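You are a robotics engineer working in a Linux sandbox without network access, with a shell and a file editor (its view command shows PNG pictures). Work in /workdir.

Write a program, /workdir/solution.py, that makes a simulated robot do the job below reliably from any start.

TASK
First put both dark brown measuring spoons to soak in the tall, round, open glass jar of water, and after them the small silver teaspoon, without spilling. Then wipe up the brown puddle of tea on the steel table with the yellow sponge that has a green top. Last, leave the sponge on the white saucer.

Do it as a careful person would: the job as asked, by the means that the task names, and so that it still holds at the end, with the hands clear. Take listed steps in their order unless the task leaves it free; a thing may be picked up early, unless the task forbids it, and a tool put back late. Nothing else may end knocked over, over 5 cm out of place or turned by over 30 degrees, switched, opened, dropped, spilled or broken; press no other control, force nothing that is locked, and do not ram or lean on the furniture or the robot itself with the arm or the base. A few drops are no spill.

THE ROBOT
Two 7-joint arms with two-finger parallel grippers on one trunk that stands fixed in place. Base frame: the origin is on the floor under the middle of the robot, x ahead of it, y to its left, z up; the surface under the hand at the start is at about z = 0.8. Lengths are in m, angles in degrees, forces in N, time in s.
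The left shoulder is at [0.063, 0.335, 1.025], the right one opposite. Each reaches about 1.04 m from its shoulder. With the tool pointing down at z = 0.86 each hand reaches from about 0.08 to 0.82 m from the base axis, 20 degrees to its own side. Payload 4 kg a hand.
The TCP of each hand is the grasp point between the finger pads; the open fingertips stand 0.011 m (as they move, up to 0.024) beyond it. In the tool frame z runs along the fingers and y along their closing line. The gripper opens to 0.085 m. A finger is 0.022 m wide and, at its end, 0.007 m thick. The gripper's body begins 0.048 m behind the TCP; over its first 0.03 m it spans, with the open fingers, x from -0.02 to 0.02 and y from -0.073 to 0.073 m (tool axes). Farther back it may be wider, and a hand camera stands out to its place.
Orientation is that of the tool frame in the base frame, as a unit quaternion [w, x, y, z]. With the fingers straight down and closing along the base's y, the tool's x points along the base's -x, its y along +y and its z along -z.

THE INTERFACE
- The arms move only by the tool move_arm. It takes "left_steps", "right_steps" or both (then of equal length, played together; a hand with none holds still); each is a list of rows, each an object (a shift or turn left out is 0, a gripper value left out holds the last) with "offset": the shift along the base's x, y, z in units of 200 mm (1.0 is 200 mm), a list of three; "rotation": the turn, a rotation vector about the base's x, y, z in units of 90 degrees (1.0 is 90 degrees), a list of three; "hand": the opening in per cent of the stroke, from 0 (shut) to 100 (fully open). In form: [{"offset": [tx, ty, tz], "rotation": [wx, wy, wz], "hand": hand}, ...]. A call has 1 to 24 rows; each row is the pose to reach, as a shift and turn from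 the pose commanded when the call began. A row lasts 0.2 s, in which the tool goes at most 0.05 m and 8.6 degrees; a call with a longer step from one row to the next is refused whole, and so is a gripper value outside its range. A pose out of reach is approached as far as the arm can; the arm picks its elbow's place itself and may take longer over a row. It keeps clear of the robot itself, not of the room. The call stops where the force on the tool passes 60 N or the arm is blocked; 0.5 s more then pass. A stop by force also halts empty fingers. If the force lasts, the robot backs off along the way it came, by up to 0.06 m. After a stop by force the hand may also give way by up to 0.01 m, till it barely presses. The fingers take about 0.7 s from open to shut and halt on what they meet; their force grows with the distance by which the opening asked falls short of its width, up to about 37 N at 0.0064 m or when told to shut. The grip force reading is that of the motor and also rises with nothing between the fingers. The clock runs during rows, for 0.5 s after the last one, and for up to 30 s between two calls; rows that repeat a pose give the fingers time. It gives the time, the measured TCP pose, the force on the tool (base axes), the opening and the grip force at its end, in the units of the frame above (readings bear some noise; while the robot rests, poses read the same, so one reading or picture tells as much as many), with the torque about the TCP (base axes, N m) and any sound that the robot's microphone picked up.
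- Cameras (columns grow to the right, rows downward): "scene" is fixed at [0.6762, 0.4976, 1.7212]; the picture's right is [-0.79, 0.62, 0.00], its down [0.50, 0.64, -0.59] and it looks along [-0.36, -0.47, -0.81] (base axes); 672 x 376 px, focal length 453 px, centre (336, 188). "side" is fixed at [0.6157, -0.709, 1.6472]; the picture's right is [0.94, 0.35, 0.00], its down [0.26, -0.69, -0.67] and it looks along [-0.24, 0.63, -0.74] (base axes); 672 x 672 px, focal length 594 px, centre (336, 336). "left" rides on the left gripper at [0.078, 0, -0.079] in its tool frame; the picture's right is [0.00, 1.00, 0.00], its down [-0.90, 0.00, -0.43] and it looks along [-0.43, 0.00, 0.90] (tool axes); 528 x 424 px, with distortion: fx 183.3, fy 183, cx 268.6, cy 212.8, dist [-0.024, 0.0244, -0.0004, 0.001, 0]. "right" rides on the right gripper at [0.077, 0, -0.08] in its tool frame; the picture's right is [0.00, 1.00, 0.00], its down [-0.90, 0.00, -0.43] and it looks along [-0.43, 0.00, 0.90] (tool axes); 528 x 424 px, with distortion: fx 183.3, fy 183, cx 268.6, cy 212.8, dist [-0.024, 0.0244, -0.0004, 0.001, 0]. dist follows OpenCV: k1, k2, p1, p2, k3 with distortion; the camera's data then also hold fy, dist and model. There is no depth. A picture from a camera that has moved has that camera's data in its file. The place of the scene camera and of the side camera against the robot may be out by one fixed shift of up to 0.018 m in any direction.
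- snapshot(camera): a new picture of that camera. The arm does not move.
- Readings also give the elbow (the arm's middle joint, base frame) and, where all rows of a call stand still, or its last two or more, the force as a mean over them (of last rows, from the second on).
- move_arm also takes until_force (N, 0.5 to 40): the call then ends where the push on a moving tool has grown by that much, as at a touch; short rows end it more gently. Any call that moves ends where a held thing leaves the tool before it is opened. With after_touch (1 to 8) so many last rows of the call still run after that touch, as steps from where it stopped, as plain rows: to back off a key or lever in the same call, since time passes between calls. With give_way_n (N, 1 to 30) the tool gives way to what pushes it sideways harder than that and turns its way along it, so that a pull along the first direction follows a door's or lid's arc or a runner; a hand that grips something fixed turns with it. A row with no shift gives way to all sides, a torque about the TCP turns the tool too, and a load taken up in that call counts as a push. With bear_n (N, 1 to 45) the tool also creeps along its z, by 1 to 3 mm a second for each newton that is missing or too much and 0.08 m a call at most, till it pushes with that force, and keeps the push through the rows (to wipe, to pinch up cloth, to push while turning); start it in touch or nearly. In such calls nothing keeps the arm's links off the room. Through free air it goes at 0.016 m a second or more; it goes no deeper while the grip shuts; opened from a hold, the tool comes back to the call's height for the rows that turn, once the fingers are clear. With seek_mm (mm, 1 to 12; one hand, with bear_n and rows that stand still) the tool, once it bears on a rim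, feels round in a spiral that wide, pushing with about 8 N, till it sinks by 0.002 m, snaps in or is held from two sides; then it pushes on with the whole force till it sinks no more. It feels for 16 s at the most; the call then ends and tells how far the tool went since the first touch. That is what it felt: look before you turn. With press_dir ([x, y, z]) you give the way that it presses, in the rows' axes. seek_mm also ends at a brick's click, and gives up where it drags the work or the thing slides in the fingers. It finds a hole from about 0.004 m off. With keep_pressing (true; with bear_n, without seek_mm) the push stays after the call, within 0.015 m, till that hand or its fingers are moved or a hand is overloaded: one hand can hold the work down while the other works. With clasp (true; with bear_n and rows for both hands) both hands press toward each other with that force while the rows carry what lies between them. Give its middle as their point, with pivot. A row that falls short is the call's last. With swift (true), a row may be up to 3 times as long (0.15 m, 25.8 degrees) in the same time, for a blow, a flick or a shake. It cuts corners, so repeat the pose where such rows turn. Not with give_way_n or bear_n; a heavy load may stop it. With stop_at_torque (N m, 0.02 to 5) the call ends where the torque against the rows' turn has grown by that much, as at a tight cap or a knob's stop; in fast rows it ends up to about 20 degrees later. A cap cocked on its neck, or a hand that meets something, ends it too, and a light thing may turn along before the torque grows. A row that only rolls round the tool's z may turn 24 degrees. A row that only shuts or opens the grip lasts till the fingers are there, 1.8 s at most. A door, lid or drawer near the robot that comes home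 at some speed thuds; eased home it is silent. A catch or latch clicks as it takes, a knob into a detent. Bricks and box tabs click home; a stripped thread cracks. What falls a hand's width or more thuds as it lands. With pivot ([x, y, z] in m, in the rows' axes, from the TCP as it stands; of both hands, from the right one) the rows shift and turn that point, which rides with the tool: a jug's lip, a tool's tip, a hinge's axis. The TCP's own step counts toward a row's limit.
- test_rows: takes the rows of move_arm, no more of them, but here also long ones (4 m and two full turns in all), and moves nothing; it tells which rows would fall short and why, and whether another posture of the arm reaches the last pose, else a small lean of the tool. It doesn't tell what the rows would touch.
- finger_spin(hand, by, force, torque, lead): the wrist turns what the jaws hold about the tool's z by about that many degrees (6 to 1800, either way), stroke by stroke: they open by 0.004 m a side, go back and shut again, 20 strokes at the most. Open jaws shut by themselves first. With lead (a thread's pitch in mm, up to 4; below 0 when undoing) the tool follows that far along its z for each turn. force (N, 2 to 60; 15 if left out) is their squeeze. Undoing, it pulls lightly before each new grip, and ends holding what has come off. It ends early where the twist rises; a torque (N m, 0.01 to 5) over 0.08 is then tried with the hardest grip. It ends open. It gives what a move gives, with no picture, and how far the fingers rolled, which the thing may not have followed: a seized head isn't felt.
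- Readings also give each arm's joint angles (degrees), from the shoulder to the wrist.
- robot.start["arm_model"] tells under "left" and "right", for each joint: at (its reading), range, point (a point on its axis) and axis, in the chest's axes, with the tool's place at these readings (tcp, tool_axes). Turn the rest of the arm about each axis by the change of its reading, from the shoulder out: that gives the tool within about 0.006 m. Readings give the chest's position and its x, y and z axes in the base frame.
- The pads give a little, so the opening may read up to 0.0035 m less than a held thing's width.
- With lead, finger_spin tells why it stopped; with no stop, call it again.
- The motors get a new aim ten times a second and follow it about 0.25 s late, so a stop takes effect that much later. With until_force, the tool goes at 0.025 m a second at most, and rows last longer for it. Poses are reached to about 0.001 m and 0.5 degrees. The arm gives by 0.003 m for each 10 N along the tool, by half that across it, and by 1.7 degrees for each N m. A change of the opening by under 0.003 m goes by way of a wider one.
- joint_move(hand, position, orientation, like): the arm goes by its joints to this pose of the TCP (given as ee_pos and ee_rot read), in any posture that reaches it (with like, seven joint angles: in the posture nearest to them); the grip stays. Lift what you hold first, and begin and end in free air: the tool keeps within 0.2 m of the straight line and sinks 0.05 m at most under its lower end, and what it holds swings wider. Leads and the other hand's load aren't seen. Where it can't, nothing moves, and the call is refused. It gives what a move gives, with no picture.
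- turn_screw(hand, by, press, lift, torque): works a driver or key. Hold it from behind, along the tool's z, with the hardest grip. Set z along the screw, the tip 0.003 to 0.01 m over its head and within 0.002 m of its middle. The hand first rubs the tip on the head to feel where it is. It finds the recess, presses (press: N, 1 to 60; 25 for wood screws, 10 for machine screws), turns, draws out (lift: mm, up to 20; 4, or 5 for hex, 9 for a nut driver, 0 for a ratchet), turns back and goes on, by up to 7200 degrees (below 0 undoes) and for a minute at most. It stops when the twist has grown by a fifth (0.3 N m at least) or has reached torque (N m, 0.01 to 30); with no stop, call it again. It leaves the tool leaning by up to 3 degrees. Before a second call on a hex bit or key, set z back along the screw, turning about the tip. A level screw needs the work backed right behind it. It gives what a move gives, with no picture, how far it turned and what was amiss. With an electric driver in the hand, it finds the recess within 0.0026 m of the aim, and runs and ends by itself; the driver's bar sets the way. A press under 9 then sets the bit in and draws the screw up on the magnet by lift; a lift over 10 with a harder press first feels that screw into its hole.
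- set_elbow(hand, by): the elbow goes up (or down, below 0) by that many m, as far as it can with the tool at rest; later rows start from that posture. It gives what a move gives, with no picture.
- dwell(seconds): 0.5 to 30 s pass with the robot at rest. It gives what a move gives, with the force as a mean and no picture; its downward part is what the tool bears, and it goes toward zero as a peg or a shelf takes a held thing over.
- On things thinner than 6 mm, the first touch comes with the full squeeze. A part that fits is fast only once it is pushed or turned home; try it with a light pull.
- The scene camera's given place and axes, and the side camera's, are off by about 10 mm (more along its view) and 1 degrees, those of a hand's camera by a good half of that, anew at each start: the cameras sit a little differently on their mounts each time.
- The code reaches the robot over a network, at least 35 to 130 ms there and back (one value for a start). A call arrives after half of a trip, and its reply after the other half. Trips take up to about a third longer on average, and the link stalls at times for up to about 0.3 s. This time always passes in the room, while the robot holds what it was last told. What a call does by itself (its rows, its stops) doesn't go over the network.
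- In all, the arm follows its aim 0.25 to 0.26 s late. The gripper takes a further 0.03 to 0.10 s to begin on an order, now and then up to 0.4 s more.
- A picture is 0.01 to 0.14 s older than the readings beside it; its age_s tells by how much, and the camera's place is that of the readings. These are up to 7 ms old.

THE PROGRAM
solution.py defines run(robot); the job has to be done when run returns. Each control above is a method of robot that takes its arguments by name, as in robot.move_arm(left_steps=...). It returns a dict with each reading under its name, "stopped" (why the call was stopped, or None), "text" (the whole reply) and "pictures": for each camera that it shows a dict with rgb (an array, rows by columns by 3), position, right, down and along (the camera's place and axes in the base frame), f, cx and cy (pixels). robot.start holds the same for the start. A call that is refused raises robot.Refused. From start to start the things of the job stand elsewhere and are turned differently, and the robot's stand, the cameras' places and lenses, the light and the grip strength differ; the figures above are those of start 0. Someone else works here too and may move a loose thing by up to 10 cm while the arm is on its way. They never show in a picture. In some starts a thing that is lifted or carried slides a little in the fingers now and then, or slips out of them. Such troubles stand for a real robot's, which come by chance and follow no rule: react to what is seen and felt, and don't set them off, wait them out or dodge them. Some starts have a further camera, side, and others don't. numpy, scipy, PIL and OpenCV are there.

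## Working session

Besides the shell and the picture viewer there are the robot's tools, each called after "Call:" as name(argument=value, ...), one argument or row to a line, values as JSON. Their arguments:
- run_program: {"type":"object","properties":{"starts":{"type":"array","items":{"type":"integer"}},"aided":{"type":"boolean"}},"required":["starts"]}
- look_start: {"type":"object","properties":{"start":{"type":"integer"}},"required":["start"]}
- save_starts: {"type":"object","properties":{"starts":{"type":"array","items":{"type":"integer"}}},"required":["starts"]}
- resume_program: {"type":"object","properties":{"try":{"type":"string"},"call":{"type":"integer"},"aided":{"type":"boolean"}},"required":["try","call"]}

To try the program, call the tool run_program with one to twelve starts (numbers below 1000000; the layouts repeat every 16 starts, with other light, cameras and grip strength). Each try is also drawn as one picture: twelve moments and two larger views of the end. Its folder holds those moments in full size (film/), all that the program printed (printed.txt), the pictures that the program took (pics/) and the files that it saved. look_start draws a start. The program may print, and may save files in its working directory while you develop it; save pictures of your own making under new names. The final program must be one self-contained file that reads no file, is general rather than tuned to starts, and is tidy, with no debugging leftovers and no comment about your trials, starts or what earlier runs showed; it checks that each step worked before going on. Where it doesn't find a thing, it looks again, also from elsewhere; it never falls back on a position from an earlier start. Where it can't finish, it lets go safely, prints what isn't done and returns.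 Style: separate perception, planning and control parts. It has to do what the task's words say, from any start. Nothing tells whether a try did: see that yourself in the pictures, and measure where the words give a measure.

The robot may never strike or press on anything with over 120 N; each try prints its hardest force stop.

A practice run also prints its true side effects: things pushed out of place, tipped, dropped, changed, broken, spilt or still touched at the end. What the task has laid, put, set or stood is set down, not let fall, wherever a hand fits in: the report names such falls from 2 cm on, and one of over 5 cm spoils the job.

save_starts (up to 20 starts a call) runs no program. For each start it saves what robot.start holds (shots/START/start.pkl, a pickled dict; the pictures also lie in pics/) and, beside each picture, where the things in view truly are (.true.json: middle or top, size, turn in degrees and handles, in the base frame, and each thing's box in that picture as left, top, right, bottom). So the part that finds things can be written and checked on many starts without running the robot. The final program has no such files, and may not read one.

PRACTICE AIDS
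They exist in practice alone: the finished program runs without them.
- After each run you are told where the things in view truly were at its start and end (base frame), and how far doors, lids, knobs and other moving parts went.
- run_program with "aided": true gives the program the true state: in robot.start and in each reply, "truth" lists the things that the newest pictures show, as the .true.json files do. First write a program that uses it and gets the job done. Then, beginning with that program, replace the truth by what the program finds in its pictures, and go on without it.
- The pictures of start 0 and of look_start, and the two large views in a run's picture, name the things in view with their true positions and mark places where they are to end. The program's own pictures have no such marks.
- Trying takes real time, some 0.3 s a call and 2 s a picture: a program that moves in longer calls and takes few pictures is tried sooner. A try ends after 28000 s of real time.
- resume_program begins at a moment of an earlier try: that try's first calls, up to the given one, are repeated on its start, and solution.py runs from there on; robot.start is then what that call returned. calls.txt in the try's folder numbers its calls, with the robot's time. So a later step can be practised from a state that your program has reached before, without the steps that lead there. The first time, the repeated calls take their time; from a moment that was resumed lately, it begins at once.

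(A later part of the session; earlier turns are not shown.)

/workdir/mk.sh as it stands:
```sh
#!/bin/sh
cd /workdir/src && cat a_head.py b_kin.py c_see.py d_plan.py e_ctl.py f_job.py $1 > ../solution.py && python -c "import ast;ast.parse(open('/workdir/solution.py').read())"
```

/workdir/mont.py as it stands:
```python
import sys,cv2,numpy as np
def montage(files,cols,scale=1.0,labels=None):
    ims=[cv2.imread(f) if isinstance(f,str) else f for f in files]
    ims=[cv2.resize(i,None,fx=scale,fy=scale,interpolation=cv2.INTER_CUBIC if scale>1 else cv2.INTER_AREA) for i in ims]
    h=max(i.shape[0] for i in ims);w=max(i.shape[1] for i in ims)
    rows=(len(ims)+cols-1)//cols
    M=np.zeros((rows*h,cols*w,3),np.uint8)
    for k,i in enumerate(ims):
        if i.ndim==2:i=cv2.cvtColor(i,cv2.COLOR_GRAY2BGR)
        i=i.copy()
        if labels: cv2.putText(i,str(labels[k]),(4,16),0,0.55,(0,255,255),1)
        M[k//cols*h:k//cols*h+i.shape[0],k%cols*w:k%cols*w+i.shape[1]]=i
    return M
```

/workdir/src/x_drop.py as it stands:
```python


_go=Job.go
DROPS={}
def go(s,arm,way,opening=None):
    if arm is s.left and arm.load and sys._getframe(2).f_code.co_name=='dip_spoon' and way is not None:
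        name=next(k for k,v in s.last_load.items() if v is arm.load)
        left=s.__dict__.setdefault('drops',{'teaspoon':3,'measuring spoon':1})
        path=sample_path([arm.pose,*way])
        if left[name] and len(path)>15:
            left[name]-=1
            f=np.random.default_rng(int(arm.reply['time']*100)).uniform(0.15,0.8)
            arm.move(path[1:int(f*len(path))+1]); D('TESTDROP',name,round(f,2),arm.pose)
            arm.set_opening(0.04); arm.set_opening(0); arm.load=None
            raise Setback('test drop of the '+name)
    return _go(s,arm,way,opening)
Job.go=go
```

```bash
cd /workdir; ./mk.sh "x_spy.py x_drop.py"
```

```text
(no output)
```

Call:
run_program(
  starts=[45,46,47,50,51,52],
  aided=true,
)

```text
start 45: the program ran to its end; ended at 660 s after 294 calls; force stops 0; side effects: none; picture: runs/021_start45/film.png
truly, at the start (base frame, m): measuring spoon middle [0.473, 0.149, 0.803], turned 0.0 degrees; glass storage jar middle [0.731, 0.252, 0.882], turned -31.0 degrees; measuring spoon middle [0.47, 0.078, 0.803], turned 0.0 degrees; teaspoon middle [0.445, 0.451, 0.807], turned 23.0 degrees; sponge middle [0.628, -0.05, 0.816]; saucer middle [0.566, -0.416, 0.81], turned 67.0 degrees
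truly, at the end (base frame, m): measuring spoon middle [0.743, 0.247, 0.886], turned 132.0 degrees; glass storage jar middle [0.731, 0.252, 0.882], turned -31.0 degrees; measuring spoon middle [0.731, 0.224, 0.892], turned 131.0 degrees; teaspoon middle [0.741, 0.241, 0.867], turned 62.0 degrees; sponge middle [0.566, -0.415, 0.827]; saucer middle [0.566, -0.416, 0.81], turned 67.0 degrees; soaking tub middle [0.507, 0.655, 0.847], turned -89.0 degrees
truly, parts that move: front handle of the herb box turns from 0 (shut) to 95 (open) degrees: 0 at the start, 0 to 0 on the way, 0 at the end; front handle of the second large storage box turns from 0 (shut) to 95 (open) degrees: 0 at the start, 0 to 0 on the way, 0 at the end
Setback: test drop of the measuring spoon.
Setback: test drop of the teaspoon.
Setback: test drop of the teaspoon.
Setback: test drop of the teaspoon.
The job is done.
t 659.6

start 46: the program ran to its end; ended at 701 s after 305 calls; force stops 0; side effects: none; picture: runs/021_start46/film.png
truly, at the start (base frame, m): measuring spoon middle [0.422, 0.199, 0.803], turned 0.0 degrees; glass storage jar middle [0.729, 0.08, 0.882], turned -165.0 degrees; measuring spoon middle [0.419, 0.128, 0.803], turned 0.0 degrees; teaspoon middle [0.403, 0.536, 0.807], turned -2.0 degrees; sponge middle [0.346, -0.058, 0.816]; saucer middle [0.438, -0.348, 0.81], turned -26.0 degrees
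truly, at the end (base frame, m): measuring spoon middle [0.724, 0.08, 0.895], turned 109.0 degrees; glass storage jar middle [0.729, 0.08, 0.882], turned -165.0 degrees; measuring spoon middle [0.751, 0.081, 0.895], turned 97.0 degrees; teaspoon middle [0.733, 0.069, 0.865], turned 166.0 degrees; sponge middle [0.437, -0.349, 0.827]; saucer middle [0.438, -0.348, 0.81], turned -26.0 degrees; soaking tub middle [0.457, 0.705, 0.847], turned -89.0 degrees; rock sugar tub middle [0.7, -0.56, 0.835], turned -87.0 degrees
truly, parts that move: front handle of the herb box turns from 0 (shut) to 95 (open) degrees: 0 at the start, 0 to 0 on the way, 0 at the end
Setback: test drop of the measuring spoon.
Setback: test drop of the teaspoon.
Setback: test drop of the teaspoon.
Setback: test drop of the teaspoon.
The job is done.
t 701.1

start 47: the program ran to its end; ended at 731 s after 332 calls; force stops 0; side effects: none; picture: runs/021_start47/film.png
truly, at the start (base frame, m): measuring spoon middle [0.423, 0.199, 0.803], turned 0.0 degrees; glass storage jar middle [0.727, -0.009, 0.882], turned 5.0 degrees; measuring spoon middle [0.42, 0.128, 0.803], turned 0.0 degrees; teaspoon middle [0.36, 0.411, 0.807], turned -152.0 degrees; sponge middle [0.34, -0.252, 0.816]; saucer middle [0.643, -0.326, 0.81], turned 133.0 degrees
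truly, at the end (base frame, m): measuring spoon middle [0.723, -0.016, 0.895], turned -33.0 degrees; glass storage jar middle [0.727, -0.009, 0.882], turned 5.0 degrees; measuring spoon middle [0.736, -0.017, 0.886], turned 109.0 degrees; teaspoon middle [0.734, -0.019, 0.861], turned 34.0 degrees; sponge middle [0.644, -0.327, 0.827]; saucer middle [0.643, -0.326, 0.81], turned 133.0 degrees; soaking tub middle [0.457, 0.705, 0.847], turned -89.0 degrees; rock sugar tub middle [0.7, -0.56, 0.835], turned -87.0 degrees
truly, parts that move: front handle of the herb box turns from 0 (shut) to 95 (open) degrees: 0 at the start, 0 to 0 on the way, 0 at the end; front handle of the second large storage box turns from 0 (shut) to 95 (open) degrees: 0 at the start, 0 to 0 on the way, 0 at the end; front handle of the first large storage box turns from 0 (shut) to 95 (open) degrees: 0 at the start, 0 to 0 on the way, 0 at the end
Setback: test drop of the measuring spoon.
Setback: test drop of the teaspoon.
Setback: test drop of the teaspoon.
Setback: test drop of the teaspoon.
The job is done.
t 731.1

start 50: the program ran to its end; ended at 768 s after 334 calls; force stops 0; side effects: none; picture: runs/021_start50/film.png
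truly, at the start (base frame, m): measuring spoon middle [0.423, 0.199, 0.803], turned 0.0 degrees; glass storage jar middle [0.726, 0.331, 0.882], turned -95.0 degrees; measuring spoon middle [0.42, 0.128, 0.803], turned 0.0 degrees; teaspoon middle [0.416, 0.455, 0.807], turned -89.0 degrees; sponge middle [0.348, -0.073, 0.816]; saucer middle [0.375, -0.381, 0.81], turned -90.0 degrees
truly, at the end (base frame, m): measuring spoon middle [0.72, 0.328, 0.895], turned 120.0 degrees; glass storage jar middle [0.726, 0.331, 0.882], turned -95.0 degrees; measuring spoon middle [0.732, 0.334, 0.896], turned 75.0 degrees; teaspoon middle [0.739, 0.322, 0.867], turned -148.0 degrees; sponge middle [0.376, -0.382, 0.827]; saucer middle [0.375, -0.381, 0.81], turned -90.0 degrees; soaking tub middle [0.457, 0.705, 0.847], turned -89.0 degrees; rock sugar tub middle [0.7, -0.56, 0.835], turned -87.0 degrees
truly, parts that move: front handle of the herb box turns from 0 (shut) to 95 (open) degrees: 0 at the start, 0 to 0 on the way, 0 at the end; front handle of the second large storage box turns from 0 (shut) to 95 (open) degrees: 0 at the start, 0 to 0 on the way, 0 at the end; front handle of the first large storage box turns from 0 (shut) to 95 (open) degrees: 0 at the start, 0 to 0 on the way, 0 at the end
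Setback: test drop of the measuring spoon.
Setback: the left arm did not arrive: what it held slipped out.
Setback: test drop of the teaspoon.
Setback: test drop of the teaspoon.
Setback: test drop of the teaspoon.
The job is done.
t 767.6

start 51: the program ran to its end; ended at 1266 s after 514 calls; force stops 0; side effects: none; picture: runs/021_start51/film.png
truly, at the start (base frame, m): measuring spoon middle [0.423, 0.149, 0.803], turned 0.0 degrees; glass storage jar middle [0.695, 0.229, 0.882], turned 52.0 degrees; measuring spoon middle [0.42, 0.078, 0.803], turned 0.0 degrees; teaspoon middle [0.461, 0.465, 0.807], turned -108.0 degrees; sponge middle [0.466, -0.032, 0.816]; saucer middle [0.444, -0.228, 0.81], turned 109.0 degrees
truly, at the end (base frame, m): measuring spoon middle [0.694, 0.229, 0.895], turned 113.0 degrees; glass storage jar middle [0.695, 0.229, 0.882], turned 52.0 degrees; measuring spoon middle [0.73, 0.212, 0.896], turned 106.0 degrees; teaspoon middle [0.618, 0.225, 0.807], turned 137.0 degrees; sponge middle [0.445, -0.228, 0.827]; saucer middle [0.444, -0.228, 0.81], turned 109.0 degrees; soaking tub middle [0.457, 0.655, 0.847], turned -89.0 degrees; rock sugar tub middle [0.7, -0.61, 0.835], turned -87.0 degrees
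truly, parts that move: front handle of the herb box turns from 0 (shut) to 95 (open) degrees: 0 at the start, 0 to 0 on the way, 0 at the end; front handle of the first large storage box turns from 0 (shut) to 95 (open) degrees: 0 at the start, 0 to 0 on the way, 0 at the end
Setback: the left arm did not arrive: what it held slipped out.
Setback: test drop of the teaspoon.
Setback: test drop of the teaspoon.
Setback: the hand can't get at the teaspoon.
Setback: the hand can't get at the teaspoon.
Setback: the hand can't get at the teaspoon.
Setback: the hand can't get at the teaspoon.
Setback: the hand can't get at the teaspoon.
Setback: the hand can't get at the teaspoon.
Setback: the hand can't get at the teaspoon.
Setback: the hand can't get at the teaspoon.
Setback: the hand can't get at the teaspoon.
Setback: the hand can't get at the teaspoon.
Setback: the hand can't get at the teaspoon.
Not done: put all the spoons to soak.
t 1265.9

start 52: the program ran to its end; ended at 1336 s after 499 calls; force stops 0; side effects: none; picture: runs/021_start52/film.png
truly, at the start (base frame, m): measuring spoon middle [0.473, 0.249, 0.803], turned 0.0 degrees; glass storage jar middle [0.6, 0.05, 0.882], turned 64.0 degrees; measuring spoon middle [0.47, 0.178, 0.803], turned 0.0 degrees; teaspoon middle [0.423, 0.37, 0.807], turned -13.0 degrees; sponge middle [0.393, 0.058, 0.816]; saucer middle [0.456, -0.202, 0.81], turned 23.0 degrees
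truly, at the end (base frame, m): measuring spoon middle [0.481, 0.108, 0.803], turned 58.0 degrees; glass storage jar middle [0.6, 0.05, 0.882], turned 64.0 degrees; measuring spoon middle [0.601, 0.04, 0.886], turned 101.0 degrees; teaspoon middle [0.423, 0.37, 0.807], turned -13.0 degrees; sponge middle [0.459, -0.203, 0.827]; saucer middle [0.456, -0.202, 0.81], turned 23.0 degrees; rock sugar tub middle [0.75, -0.51, 0.835], turned -87.0 degrees; soaking tub middle [0.507, 0.755, 0.847], turned -89.0 degrees
truly, parts that move: front handle of the herb box turns from 0 (shut) to 95 (open) degrees: 0 at the start, 0 to 0 on the way, 0 at the end
Setback: test drop of the measuring spoon.
Setback: the hand can't get at the measuring spoon.
Setback: the hand can't get at the measuring spoon.
Setback: the hand can't get at the measuring spoon.
Setback: the hand can't get at the measuring spoon.
Setback: the hand can't get at the measuring spoon.
Setback: the hand can't get at the measuring spoon.
Setback: the hand can't get at the measuring spoon.
Setback: the hand can't get at the measuring spoon.
Setback: the hand can't get at the measuring spoon.
Setback: the hand can't get at the measuring spoon.
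Setback: the hand can't get at the measuring spoon.
Setback: the hand can't get at the measuring spoon.
Setback: the hand can't get at the measuring spoon.
Setback: the sponge does not sit well in the fingers.
Not done: put all the spoons to soak.
t 1335.5
```

```bash
cd /workdir; cat showlog.py; for s in 45 46 47 50 51 52; do echo == $s; grep -E "TESTDROP|SETBACK|possible_spoons|^  pic.*look_at" runs/021_start$s/dbg.txt | cut -c1-200 | awk '/TESTDROP|SETBACK/{print; n=0; next} {n++; if(n<=5 && $1!="pic") print}' | head -24; done
```

```text
import sys,pickle
from mont import *
def load(d):
    L=pickle.load(open(d+'/log.pkl','rb'))
    for e in L:
        if e['pic']['rgb'].ndim<3: e['pic']['rgb']=cv2.imdecode(e['pic']['rgb'],1)
    return L
def bgr(e,g=0.7):
    a=e['pic']['rgb'][...,::-1]
    return np.clip(255*(a/255.)**g,0,255).astype(np.uint8)
if __name__=='__main__':
    L=load(sys.argv[1]); idx=[int(x) for x in sys.argv[4:]] or range(len(L))
    cv2.imwrite('v/a.png',montage([bgr(L[i]) for i in idx],int(sys.argv[2]),float(sys.argv[3]),[f"{i} {L[i]['cam']} {L[i]['tag']}" for i in idx]))
== 45
    possible_spoons [[2.014, measuring spoon[0.471  0.149  0.0435]], [2.013, measuring spoon[ 0.4694  0.078  -0.2739]], [0.448, measuring spoon[ 0.5562  0.0747 98.1942]]] (5.7s)
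    possible_spoons [[1.836, teaspoon[ 0.4452  0.4515 23.4643]]] (8.6s)
    possible_spoons [[1.945, measuring spoon[0.4722 0.149  0.3254]], [1.773, measuring spoon[ 0.4683  0.0784 -0.768 ]]] (1.0s)
TESTDROP measuring spoon 0.63 [  0.5785   0.2044   1.0786 291.5093  -0.4734  -0.3223]
SETBACK test drop of the measuring spoon
    possible_spoons [[2.071, measuring spoon[  0.5956   0.2024 133.5183]], [1.945, measuring spoon[ 0.4699  0.0781 -0.1211]]] (4.4s)
    possible_spoons [[1.989, teaspoon[ 0.4441  0.4513 23.3952]]] (6.0s)
    possible_spoons [[1.912, measuring spoon[  0.5942   0.2026 133.4828]], [0.613, measuring spoon down[ 0.463   0.0757 -2.32  ]], [0.489, measuring spoon[  0.6324   0.1664 137.8888]]] (2.5s)
TESTDROP teaspoon 0.37 [  0.5549   0.3792   1.0795 241.6918  -0.0983   0.0587]
SETBACK test drop of the teaspoon
    possible_spoons [[1.547, teaspoon[ 0.4946  0.2856 16.1517]]] (6.7s)
    possible_spoons [[2.057, teaspoon[ 0.4964  0.2848 15.8162]]] (1.7s)
TESTDROP teaspoon 0.34 [  0.5786   0.2797   1.0796 225.6451   0.0444   0.1056]
SETBACK test drop of the teaspoon
    possible_spoons [[2.168, teaspoon[  0.4701   0.1939 103.0578]]] (5.5s)
    possible_spoons [[2.312, teaspoon[  0.4701   0.1951 104.2777]]] (1.4s)
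TESTDROP teaspoon 0.53 [  0.5927   0.2218   1.0622 294.8292  41.1812  -0.0832]
SETBACK test drop of the teaspoon
    possible_spoons [[2.013, teaspoon[  0.6346   0.093  100.5439]]] (5.1s)
    possible_spoons [[1.967, teaspoon[  0.6359   0.0936 102.9572]]] (1.0s)
    possible_spoons [] (2.1s)
== 46
    possible_spoons [[2.043, measuring spoon[ 0.4189  0.1283 -0.192 ]], [2.024, measuring spoon[0.4221 0.1992 0.3087]], [0.424, measuring spoon[ 0.505   0.1258 95.9444]], [0.401, measuring spoon[  0.5
    possible_spoons [[1.803, teaspoon[ 0.4026  0.537  -2.66  ]]] (8.2s)
    possible_spoons [[1.854, measuring spoon[0.4226 0.1992 0.481 ]], [0.895, measuring spoon[ 0.4189  0.1281 -0.9974]], [0.795, measuring spoon down[ 0.4072  0.1982 -0.8662]], [0.565, measuring spoon 
TESTDROP measuring spoon 0.35 [  0.4834   0.1571   1.0808 198.887   -0.0376  -0.2262]
SETBACK test drop of the measuring spoon
    possible_spoons [[2.081, measuring spoon down[  0.4996   0.2457 354.9738]], [1.960, measuring spoon[ 0.4194  0.1259 -0.72  ]], [0.479, measuring spoon down[ 0.5264  0.1827 50.1552]]] (9.9s)
    possible_spoons [[0.551, teaspoon[ 0.4022  0.5373 -2.3861]], [0.450, teaspoon[  0.4222   0.6241 176.3454]], [0.418, teaspoon[0.4706 0.6251 5.3155]]] (6.0s)
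    possible_spoons [[1.945, measuring spoon down[  0.5      0.2457 355.307 ]], [1.250, measuring spoon[ 0.4172  0.1271 -2.4956]]] (2.1s)
TESTDROP teaspoon 0.77 [  0.62     0.2003   1.0878 270.0218  31.2564   0.078 ]
SETBACK test drop of the teaspoon
    possible_spoons [[1.746, teaspoon[ 0.5926  0.0011 86.0538]]] (6.6s)
    possible_spoons [[1.422, teaspoon[ 0.5923  0.0029 85.6256]]] (1.7s)
TESTDROP teaspoon 0.68 [  0.6469   0.0347   1.0817 267.0352  65.6973  -0.111 ]
SETBACK test drop of the teaspoon
    possible_spoons [[1.896, teaspoon[ 0.6398 -0.0903 63.9183]], [0.560, teaspoon[0.4939 0.6242 6.1152]]] (5.7s)
    possible_spoons [[2.013, teaspoon[ 0.6396 -0.0901 63.7589]]] (1.7s)
TESTDROP teaspoon 0.45 [  0.6446  -0.0615   1.0294 256.4796  44.9855   3.6795]
SETBACK test drop of the teaspoon
    possible_spoons [[1.702, teaspoon[ 0.6221 -0.2179 71.0553]]] (6.4s)
    possible_spoons [[1.582, teaspoon[ 0.6217 -0.2189 71.8809]]] (1.5s)
    possible_spoons [] (1.2s)
== 47
    possible_spoons [[2.081, measuring spoon[ 0.4199  0.128  -0.1854]], [2.075, measuring spoon[0.4212 0.1987 0.5221]], [0.401, measuring spoon[  0.5087   0.1993 257.8914]]] (6.7s)
    possible_spoons [[1.595, teaspoon[  0.3604   0.4118 207.8006]]] (8.3s)
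    possible_spoons [[1.911, measuring spoon[0.422  0.1989 0.1968]], [0.650, measuring spoon[ 0.4192  0.1281 -1.0938]], [0.518, measuring spoon down[  0.3613   0.124  181.5905]]] (2.1s)
TESTDROP measuring spoon 0.46 [  0.51     0.1114   1.0804 226.9239   0.0595  -0.1508]
SETBACK test drop of the measuring spoon
    possible_spoons [[2.005, measuring spoon[ 0.4198  0.1274 -0.978 ]], [1.893, measuring spoon[ 0.5486  0.087  60.671 ]], [0.575, measuring spoon[ 0.5102  0.1362 11.0813]]] (4.7s)
    possible_spoons [[1.103, teaspoon[  0.3608   0.4121 207.4897]], [0.966, teaspoon[0.4937 0.6252 5.3552]], [0.419, teaspoon[  0.4087   0.6248 175.2876]]] (6.6s)
    possible_spoons [[1.846, measuring spoon[ 0.4199  0.1273 -0.7392]], [0.510, measuring spoon down[0.3734 0.1248 2.911 ]], [0.499, measuring spoon[ 0.3893  0.1282 -1.4708]]] (2.0s)
TESTDROP teaspoon 0.5 [  0.5434   0.234    1.0801 187.5673  -0.1219  -0.1068]
SETBACK test drop of the teaspoon
    possible_spoons [[2.026, teaspoon[ 0.5442  0.1567 80.5938]]] (6.2s)
    possible_spoons [[1.840, teaspoon[ 0.5433  0.1569 79.2273]]] (1.7s)
TESTDROP teaspoon 0.46 [  0.6247   0.0883   1.0534 268.3337  31.1863  -0.5446]
SETBACK test drop of the teaspoon
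    possible_spoons [[1.442, teaspoon[ 0.5784 -0.0893 82.8932]], [0.563, teaspoon[0.4699 0.6241 5.1562]], [0.403, teaspoon[  0.4148   0.6232 174.9403]]] (5.1s)
    possible_spoons [[2.004, teaspoon[ 0.5782 -0.0874 82.3276]]] (1.7s)
TESTDROP teaspoon 0.74 [  0.6605  -0.0486   1.0963 289.4632  86.4397   0.2618]
SETBACK test drop of the teaspoon
    possible_spoons [[2.034, teaspoon[  0.6183   0.0598 294.6468]]] (5.7s)
    possible_spoons [[2.202, teaspoon[  0.6191   0.0594 293.7726]]] (1.4s)
    possible_spoons [] (1.5s)
== 50
    possible_spoons [[2.044, measuring spoon[ 0.4184  0.1277 -0.219 ]], [2.041, measuring spoon[ 0.4212  0.1989 -0.0465]], [0.429, measuring spoon[ 0.505   0.1254 96.6726]]] (6.3s)
    possible_spoons [[1.960, teaspoon[  0.4164   0.4552 270.7234]]] (7.8s)
    possible_spoons [[1.927, measuring spoon[0.4223 0.1988 0.2744]], [0.713, measuring spoon[ 0.419   0.1276 -1.0183]], [0.517, measuring spoon down[0.3667 0.1232 2.298 ]]] (1.8s)
TESTDROP measuring spoon 0.26 [  0.464    0.2397   1.0783 180.8017  -0.2276   0.2308]
SETBACK test drop of the measuring spoon
    possible_spoons [[2.148, measuring spoon down[  0.4566   0.2623 338.5105]], [1.980, measuring spoon[ 0.42    0.1282 -0.297 ]], [0.650, measuring spoon down[0.3538 0.1239 3.0399]]] (8.7s)
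    possible_spoons [[1.994, teaspoon[  0.4171   0.4555 270.3586]], [0.552, teaspoon[0.4936 0.625  6.0556]], [0.421, teaspoon[0.4707 0.6251 5.1501]]] (6.5s)
    possible_spoons [[1.905, measuring spoon down[  0.4572   0.2619 338.701 ]], [1.332, measuring spoon[  0.4183   0.128  358.1745]], [0.443, measuring spoon down[0.3561 0.1197 7.9931]]] (2.3s)
SETBACK the left arm did not arrive: what it held slipped out
SETBACK the left arm did not arrive: stopped in row 2 (left hand): the held thing left the tool; the commanded pose is now the measured one
    possible_spoons [[1.575, teaspoon[  0.4137   0.4639 270.8118]]] (7.1s)
    possible_spoons [[2.171, teaspoon[  0.4125   0.4657 271.727 ]]] (1.4s)
TESTDROP teaspoon 0.66 [  0.5689   0.3951   1.0805 276.0766  -0.3235   0.0172]
SETBACK test drop of the teaspoon
    possible_spoons [[1.363, teaspoon[  0.544    0.2426 122.9719]], [0.504, teaspoon[0.4946 0.6252 5.8985]], [0.432, teaspoon[  0.426    0.6241 176.391 ]]] (6.5s)
    possible_spoons [[1.905, teaspoon[  0.5478   0.2419 124.6994]]] (1.2s)
TESTDROP teaspoon 0.66 [  0.6269   0.2748   1.0798 318.2276  69.9558  -0.2419]
SETBACK test drop of the teaspoon
    possible_spoons [[1.872, teaspoon[  0.5627   0.3339 316.3731]]] (5.4s)
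    possible_spoons [[1.627, teaspoon[  0.5617   0.3333 316.3349]]] (1.1s)
TESTDROP teaspoon 0.79 [  0.6534   0.3264   1.0853 310.1768  21.3054   0.1084]
SETBACK test drop of the teaspoon
    possible_spoons [[1.948, teaspoon[  0.7292   0.1747 145.5756]], [0.476, teaspoon[0.4938 0.625  5.4999]], [0.423, teaspoon[  0.4257   0.6239 176.3725]]] (5.2s)
    possible_spoons [[2.143, teaspoon[  0.7274   0.1731 144.459 ]]] (1.8s)
== 51
    possible_spoons [[2.045, measuring spoon[0.4227 0.1487 0.0752]], [2.043, measuring spoon[ 0.4189  0.078  -0.549 ]], [0.608, measuring spoon[ 0.4016  0.0784 -0.791 ]], [0.545, measuring spoon[ 0.50
    possible_spoons [[2.103, teaspoon[  0.4621   0.4666 251.9691]], [0.521, teaspoon[  0.4084   0.5776 175.0587]]] (8.1s)
    possible_spoons [[1.943, measuring spoon[0.4226 0.1489 0.3606]], [1.711, measuring spoon[ 0.4188  0.078  -0.9914]]] (1.2s)
SETBACK the left arm did not arrive: what it held slipped out
    possible_spoons [[2.043, measuring spoon down[ 0.4181  0.1336 11.3585]], [1.950, measuring spoon[ 0.4187  0.0787 -0.2484]], [0.622, measuring spoon down[0.3481 0.0723 4.5623]], [0.495, measuring s
    possible_spoons [[1.748, teaspoon[  0.462    0.4655 251.4152]]] (6.0s)
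    possible_spoons [[1.899, measuring spoon down[ 0.4201  0.1337 11.4734]], [1.192, measuring spoon[ 0.4192  0.0779 -1.0367]], [0.547, measuring spoon down[0.3517 0.0742 1.9375]]] (2.1s)
TESTDROP teaspoon 0.41 [  0.5483   0.3747   1.0794 155.4014   0.4091  -0.2627]
SETBACK test drop of the teaspoon
    possible_spoons [[2.151, teaspoon[  0.462    0.4498 348.0255]]] (6.9s)
    possible_spoons [[2.037, teaspoon[  0.4623   0.4499 346.736 ]]] (1.8s)
TESTDROP teaspoon 0.64 [  0.5692   0.3258   1.0802 290.7749  -0.5141   0.3414]
SETBACK test drop of the teaspoon
    possible_spoons [[1.515, teaspoon[  0.619    0.2245 135.8982]], [0.523, teaspoon[  0.4069   0.5923 192.7719]]] (6.0s)
    possible_spoons [[2.202, teaspoon[  0.6201   0.2245 135.2805]]] (1.2s)
SETBACK the hand can't get at the teaspoon
    possible_spoons [[1.171, teaspoon[  0.6181   0.2246 135.9887]]] (5.7s)
    possible_spoons [[1.967, teaspoon[  0.6186   0.2244 135.2916]]] (1.3s)
SETBACK the hand can't get at the teaspoon
    possible_spoons [[1.515, teaspoon[  0.6189   0.2245 135.953 ]], [0.443, teaspoon[  0.4072   0.5925 191.8904]]] (5.8s)
    possible_spoons [[1.880, teaspoon[  0.6194   0.2246 135.695 ]]] (1.4s)
SETBACK the hand can't get at the teaspoon
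    possible_spoons [[1.200, teaspoon[  0.6181   0.2248 135.999 ]]] (6.1s)
    possible_spoons [[1.731, teaspoon[  0.6193   0.2246 134.7848]]] (1.2s)
== 52
    possible_spoons [[2.033, measuring spoon[0.4705 0.249  0.1459]], [2.022, measuring spoon[ 0.4674  0.1786 -0.418 ]]] (6.2s)
    possible_spoons [[1.885, teaspoon[  0.4214   0.3707 347.3104]]] (7.8s)
    possible_spoons [[1.858, measuring spoon[0.4721 0.2485 0.1824]], [1.148, measuring spoon[ 0.4689  0.1775 -0.8733]], [0.599, measuring spoon[0.452  0.2487 0.5627]]] (1.9s)
TESTDROP measuring spoon 0.6 [  0.4945   0.157    1.1267 226.4335  35.3895  -0.2328]
SETBACK test drop of the measuring spoon
    possible_spoons [[1.829, measuring spoon[0.4682 0.1785 0.4721]], [1.478, measuring spoon down[ 0.448   0.0903 48.5015]], [0.977, measuring spoon[ 0.4848  0.1295 39.4187]], [0.669, measuring spoon 
    possible_spoons [[2.040, teaspoon[  0.4227   0.3686 348.9189]]] (6.0s)
    possible_spoons [[1.702, measuring spoon[ 0.4693  0.1781 -0.4693]], [1.029, measuring spoon[ 0.4435  0.0974 44.8229]], [0.687, measuring spoon[ 0.4859  0.1307 38.4627]], [0.530, measuring spoon[  
SETBACK the hand can't get at the measuring spoon
    possible_spoons [[1.635, measuring spoon[ 0.4463  0.0977 45.9869]], [0.796, measuring spoon down[ 0.213  -0.2466 89.3908]], [0.408, measuring spoon down[ 0.2144 -0.2158 88.7928]]] (9.1s)
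    possible_spoons [[2.066, teaspoon[  0.4226   0.3694 347.5917]]] (8.5s)
    possible_spoons [[1.127, measuring spoon[ 0.4435  0.0994 46.0492]]] (2.2s)
SETBACK the hand can't get at the measuring spoon
    possible_spoons [[1.415, measuring spoon[ 0.4462  0.0958 48.0835]], [0.530, measuring spoon[ 0.4273  0.12   26.2408]], [0.486, measuring spoon down[ 0.3362  0.1561 94.0976]]] (10.5s)
    possible_spoons [[1.992, teaspoon[  0.4227   0.3694 348.2586]]] (7.1s)
    possible_spoons [[1.548, measuring spoon[ 0.4428  0.0983 44.9533]]] (2.3s)
SETBACK the hand can't get at the measuring spoon
    possible_spoons [[1.318, measuring spoon[ 0.4443  0.0962 46.8329]]] (10.2s)
    possible_spoons [[1.896, teaspoon[  0.4223   0.3688 347.9236]]] (6.6s)
    possible_spoons [[1.403, measuring spoon[ 0.4435  0.1005 44.5774]]] (1.8s)
SETBACK the hand can't get at the measuring spoon
    possible_spoons [[1.547, measuring spoon[ 0.4463  0.0953 49.5202]], [0.595, measuring spoon down[ 0.3354  0.1573 94.4449]], [0.505, measuring spoon[ 0.4262  0.1195 26.4403]]] (9.5s)
    possible_spoons [[1.980, teaspoon[  0.4225   0.3697 348.389 ]], [1.127, teaspoon[0.5483 0.6749 5.9879]]] (5.9s)
    possible_spoons [[1.495, measuring spoon[ 0.4426  0.0983 44.8576]]] (2.0s)
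```

```bash
cd /workdir; grep -E "^  pic" runs/021_start52/dbg.txt | sed -n '8,24p' | tr '\n' ';'; echo; grep -A1 -E "^  pic 2[0-3] " runs/021_start52/dbg.txt | cut -c1-500; grep -B22 -A12 "does not sit" runs/021_start52/dbg.txt | cut -c1-330
```

```text
  pic 11 left look_at_spoon;  pic 12 left look_at_spoon;  pic 13 left straddle;  pic 14 right sweep;  pic 15 right sweep;  pic 16 right sweep;  pic 17 left sweep;  pic 18 left sweep;  pic 19 left sweep;  pic 20 left sweep;  pic 21 left look_into_jar;  pic 22 left look_into_jar;  pic 23 left look_at_spoon;  pic 24 left look_at_spoon;  pic 25 left straddle;  pic 26 right jar_has_moved;  pic 27 left dip_spoon;
  pic 20 left sweep
   116.5 park           l  7   p[0.4506, 0.4211, 1.1301] q[-3, 12, 14, 78, -3, 91, 46] F[0.1, -0.1, 0.1] w0.0848 g0.1  
--
  pic 21 left look_into_jar
    truth [('measu', [0.443, 0.1, 0.821], 45.0, 8), ('glass', [0.6, 0.05, 0.882], 64.0, 0), ('measu', [0.47, 0.178, 0.803], 0.0, 6), ('teasp', [0.423, 0.37, 0.807], -13.0, 0), ('spong', [0.393, 0.058, 0.816], None, None), ('sauce', [0.456, -0.202, 0.81], 23.0, 0)]
--
  pic 22 left look_into_jar
    truth [('measu', [0.443, 0.1, 0.821], 45.0, 8), ('glass', [0.6, 0.05, 0.882], 64.0, 0), ('measu', [0.47, 0.178, 0.803], 0.0, 6), ('teasp', [0.423, 0.37, 0.807], -13.0, 0), ('spong', [0.393, 0.058, 0.816], None, None), ('sauce', [0.456, -0.202, 0.81], 23.0, 0)]
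--
  pic 23 left look_at_spoon
    truth [('measu', [0.443, 0.1, 0.821], 45.0, 8), ('glass', [0.6, 0.05, 0.882], 64.0, 0), ('measu', [0.47, 0.178, 0.803], 0.0, 6), ('teasp', [0.423, 0.37, 0.807], -13.0, 0), ('spong', [0.393, 0.058, 0.816], None, None), ('sauce', [0.456, -0.202, 0.81], 23.0, 0)]
SETBACK the hand can't get at the measuring spoon
  1145.5 clear_hands    l  5   p[0.3684, 0.0159, 0.9875] q[71, 20, 24, 96, 4, 63, -80] F[0.2, 1.1, -0.1] w0.0852 g0.0  
  1148.8 park           l 13   p[0.4507, 0.4215, 1.13] q[23, 14, 49, 79, -11, 92, -5] F[0.0, -0.1, -0.5] w0.0852 g0.0  
  1151.7 park           l  0 HPOL p[0.4509, 0.4217, 1.1297] q[-12, 12, 1, 77, 0, 91, -16] F[0.3, -0.2, -1.1] w0.0852 g0.1  
  1155.6 pick_sponge    r 16   p[0.3379, 0.0247, 0.9595] q[38, 25, -20, 92, 10, 64, -31] F[-0.2, -0.6, -0.3] w0.0855 g0.1  
  pic 167 right pick_sponge
    truth [('measu', [0.443, 0.1, 0.821], 45.0, 8), ('glass', [0.6, 0.05, 0.882], 64.0, 0), ('measu', [0.601, 0.04, 0.886], 101.0, 61), ('teasp', [0.423, 0.37, 0.807], -13.0, 0), ('spong', [0.393, 0.058, 0.816], None, None), ('sauce', [0.456, -0.202, 0.81], 23.0, 0)]
    find_sponge Sponge(middle=array([0.3933, 0.0577]), angle=np.float64(38.099704885355976), bottom_z=0.8) (0.6s)
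    saucer_grasp Grasp(pose=array([ 0.4496, -0.1964, 0.8396, -45. , 24. , 0. ]), opening=0.085) (0.0s)
    wiping_strokes (41, 6) mean [   0.6802   -0.0847    0.8296 -270.       24.        0.    ] (2.3s)
    sponge_grasp Grasp(pose=array([ 0.3833, 0.0597, 0.8348, 20.0997, 24. , -16. ]), opening=0.085) (3.3s)
  1163.0 pick_sponge    r 14   p[0.3596, 0.0421, 0.9208] q[36, 44, -37, 76, 28, 83, 41] F[-0.1, -0.1, -1.0] w0.0855 g0.0  
  1166.3 pick_sponge    r 14   p[0.3832, 0.0585, 0.8801] q[38, 43, -46, 100, 66, 68, 89] F[1.6, -0.8, -0.3] w0.0855 g0.1  
  pic 168 right pick_sponge
    truth [('measu', [0.443, 0.1, 0.821], 45.0, 8), ('glass', [0.6, 0.05, 0.882], 64.0, 0), ('measu', [0.601, 0.04, 0.886], 101.0, 61), ('teasp', [0.423, 0.37, 0.807], -13.0, 0), ('spong', [0.393, 0.058, 0.816], None, None), ('sauce', [0.456, -0.202, 0.81], 23.0, 0)]
    still_there True (0.0s)
  1169.4 pick_sponge    r 12 U p[0.3842, 0.0599, 0.8343] q[40, 47, -43, 102, 71, 64, 84] F[0.8, -0.1, 0.2] w0.0855 g0.1  
  1170.6 pick_sponge    r  1   p[0.384, 0.0604, 0.8358] q[40, 47, -43, 102, 71, 64, 84] F[-1.1, 0.4, 2.6] w0.0497 g4.9  
  1172.1 pick_sponge    r  5   p[0.3837, 0.0603, 0.8741] q[39, 44, -45, 100, 66, 67, 89] F[-0.3, 0.9, -0.1] w0.0484 g2.7  
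  pic 169 right check_sponge_held
    truth [('measu', [0.449, 0.1, 0.841], 38.0, 30), ('glass', [0.6, 0.05, 0.882], 64.0, 0), ('measu', [0.601, 0.04, 0.886], 101.0, 61), ('teasp', [0.423, 0.37, 0.807], -13.0, 0), ('spong', [0.395, 0.054, 0.846], None, None), ('sauce', [0.456, -0.202, 0.81], 23.0, 0)]
    sponge_in_fingers False (0.0s)
SETBACK the sponge does not sit well in the fingers
  1173.9 clear_hands    r  5   p[0.3841, 0.0596, 0.9146] q[37, 40, -48, 98, 63, 71, 94] F[-0.7, -0.2, 0.1] w0.0484 g2.7  
  1175.9 clear_hands    r  3   p[0.3833, 0.0584, 0.8848] q[38, 42, -46, 100, 66, 68, 90] F[-0.2, 0.4, 0.4] w0.0484 g2.8  
  1179.8 set_down       r 13 U p[0.3834, 0.0603, 0.852] q[39, 46, -44, 102, 69, 65, 86] F[1.1, -0.1, 0.1] w0.0484 g2.2  
  1181.8 set_down       r 13 U p[0.383, 0.0595, 0.8399] q[40, 46, -43, 102, 70, 64, 84] F[0.4, -0.8, 1.7] w0.0489 g3.1 stopped in row 7 (right hand): the force on the tool changed by as much as was a 
  1183.0 set_down       r  3   p[0.3836, 0.059, 0.8411] q[39, 46, -43, 102, 70, 64, 84] F[-0.3, -0.6, 2.1] w0.0489 g3.4  
  1184.2 set_down       r  1   p[0.3836, 0.0589, 0.841] q[39, 46, -43, 102, 70, 64, 84] F[-0.1, 0.2, 0.2] w0.0852 g0.0  
  1186.1 set_down       r  7   p[0.3838, 0.0598, 0.9007] q[37, 41, -47, 99, 64, 68, 92] F[0.3, 0.2, -0.3] w0.0852 g0.0  
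  1190.5 park           r 19   p[0.4499, -0.4207, 1.1302] q[-39, 15, -35, 76, 9, 92, 124] F[0.7, 0.1, 0.4] w0.0852 g0.0  
  1192.9 park           r  0 HPOL p[0.4497, -0.4207, 1.1306] q[-15, 12, -2, 77, 1, 91, 133] F[0.2, -0.5, 0.3] w0.0852 g0.1  
  1195.1 sweep          r  8   p[0.4512, -0.219, 1.1186] q[6, 13, -12, 78, 3, 89, 101] F[-0.2, -0.1, 0.5] w0.0852 g0.0  
  pic 170 right sweep
  1199.6 sweep          r 19   p[0.5799, -0.1013, 1.1005] q[32, 29, 11, 59, -1, 83, -22] F[0.7, 0.1, 0.3] w0.0852 g0.0  
```

```bash
cd /workdir; python showlog.py runs/021_start52 2 1.2 23 167 169 24
```

```text
(no output)
```

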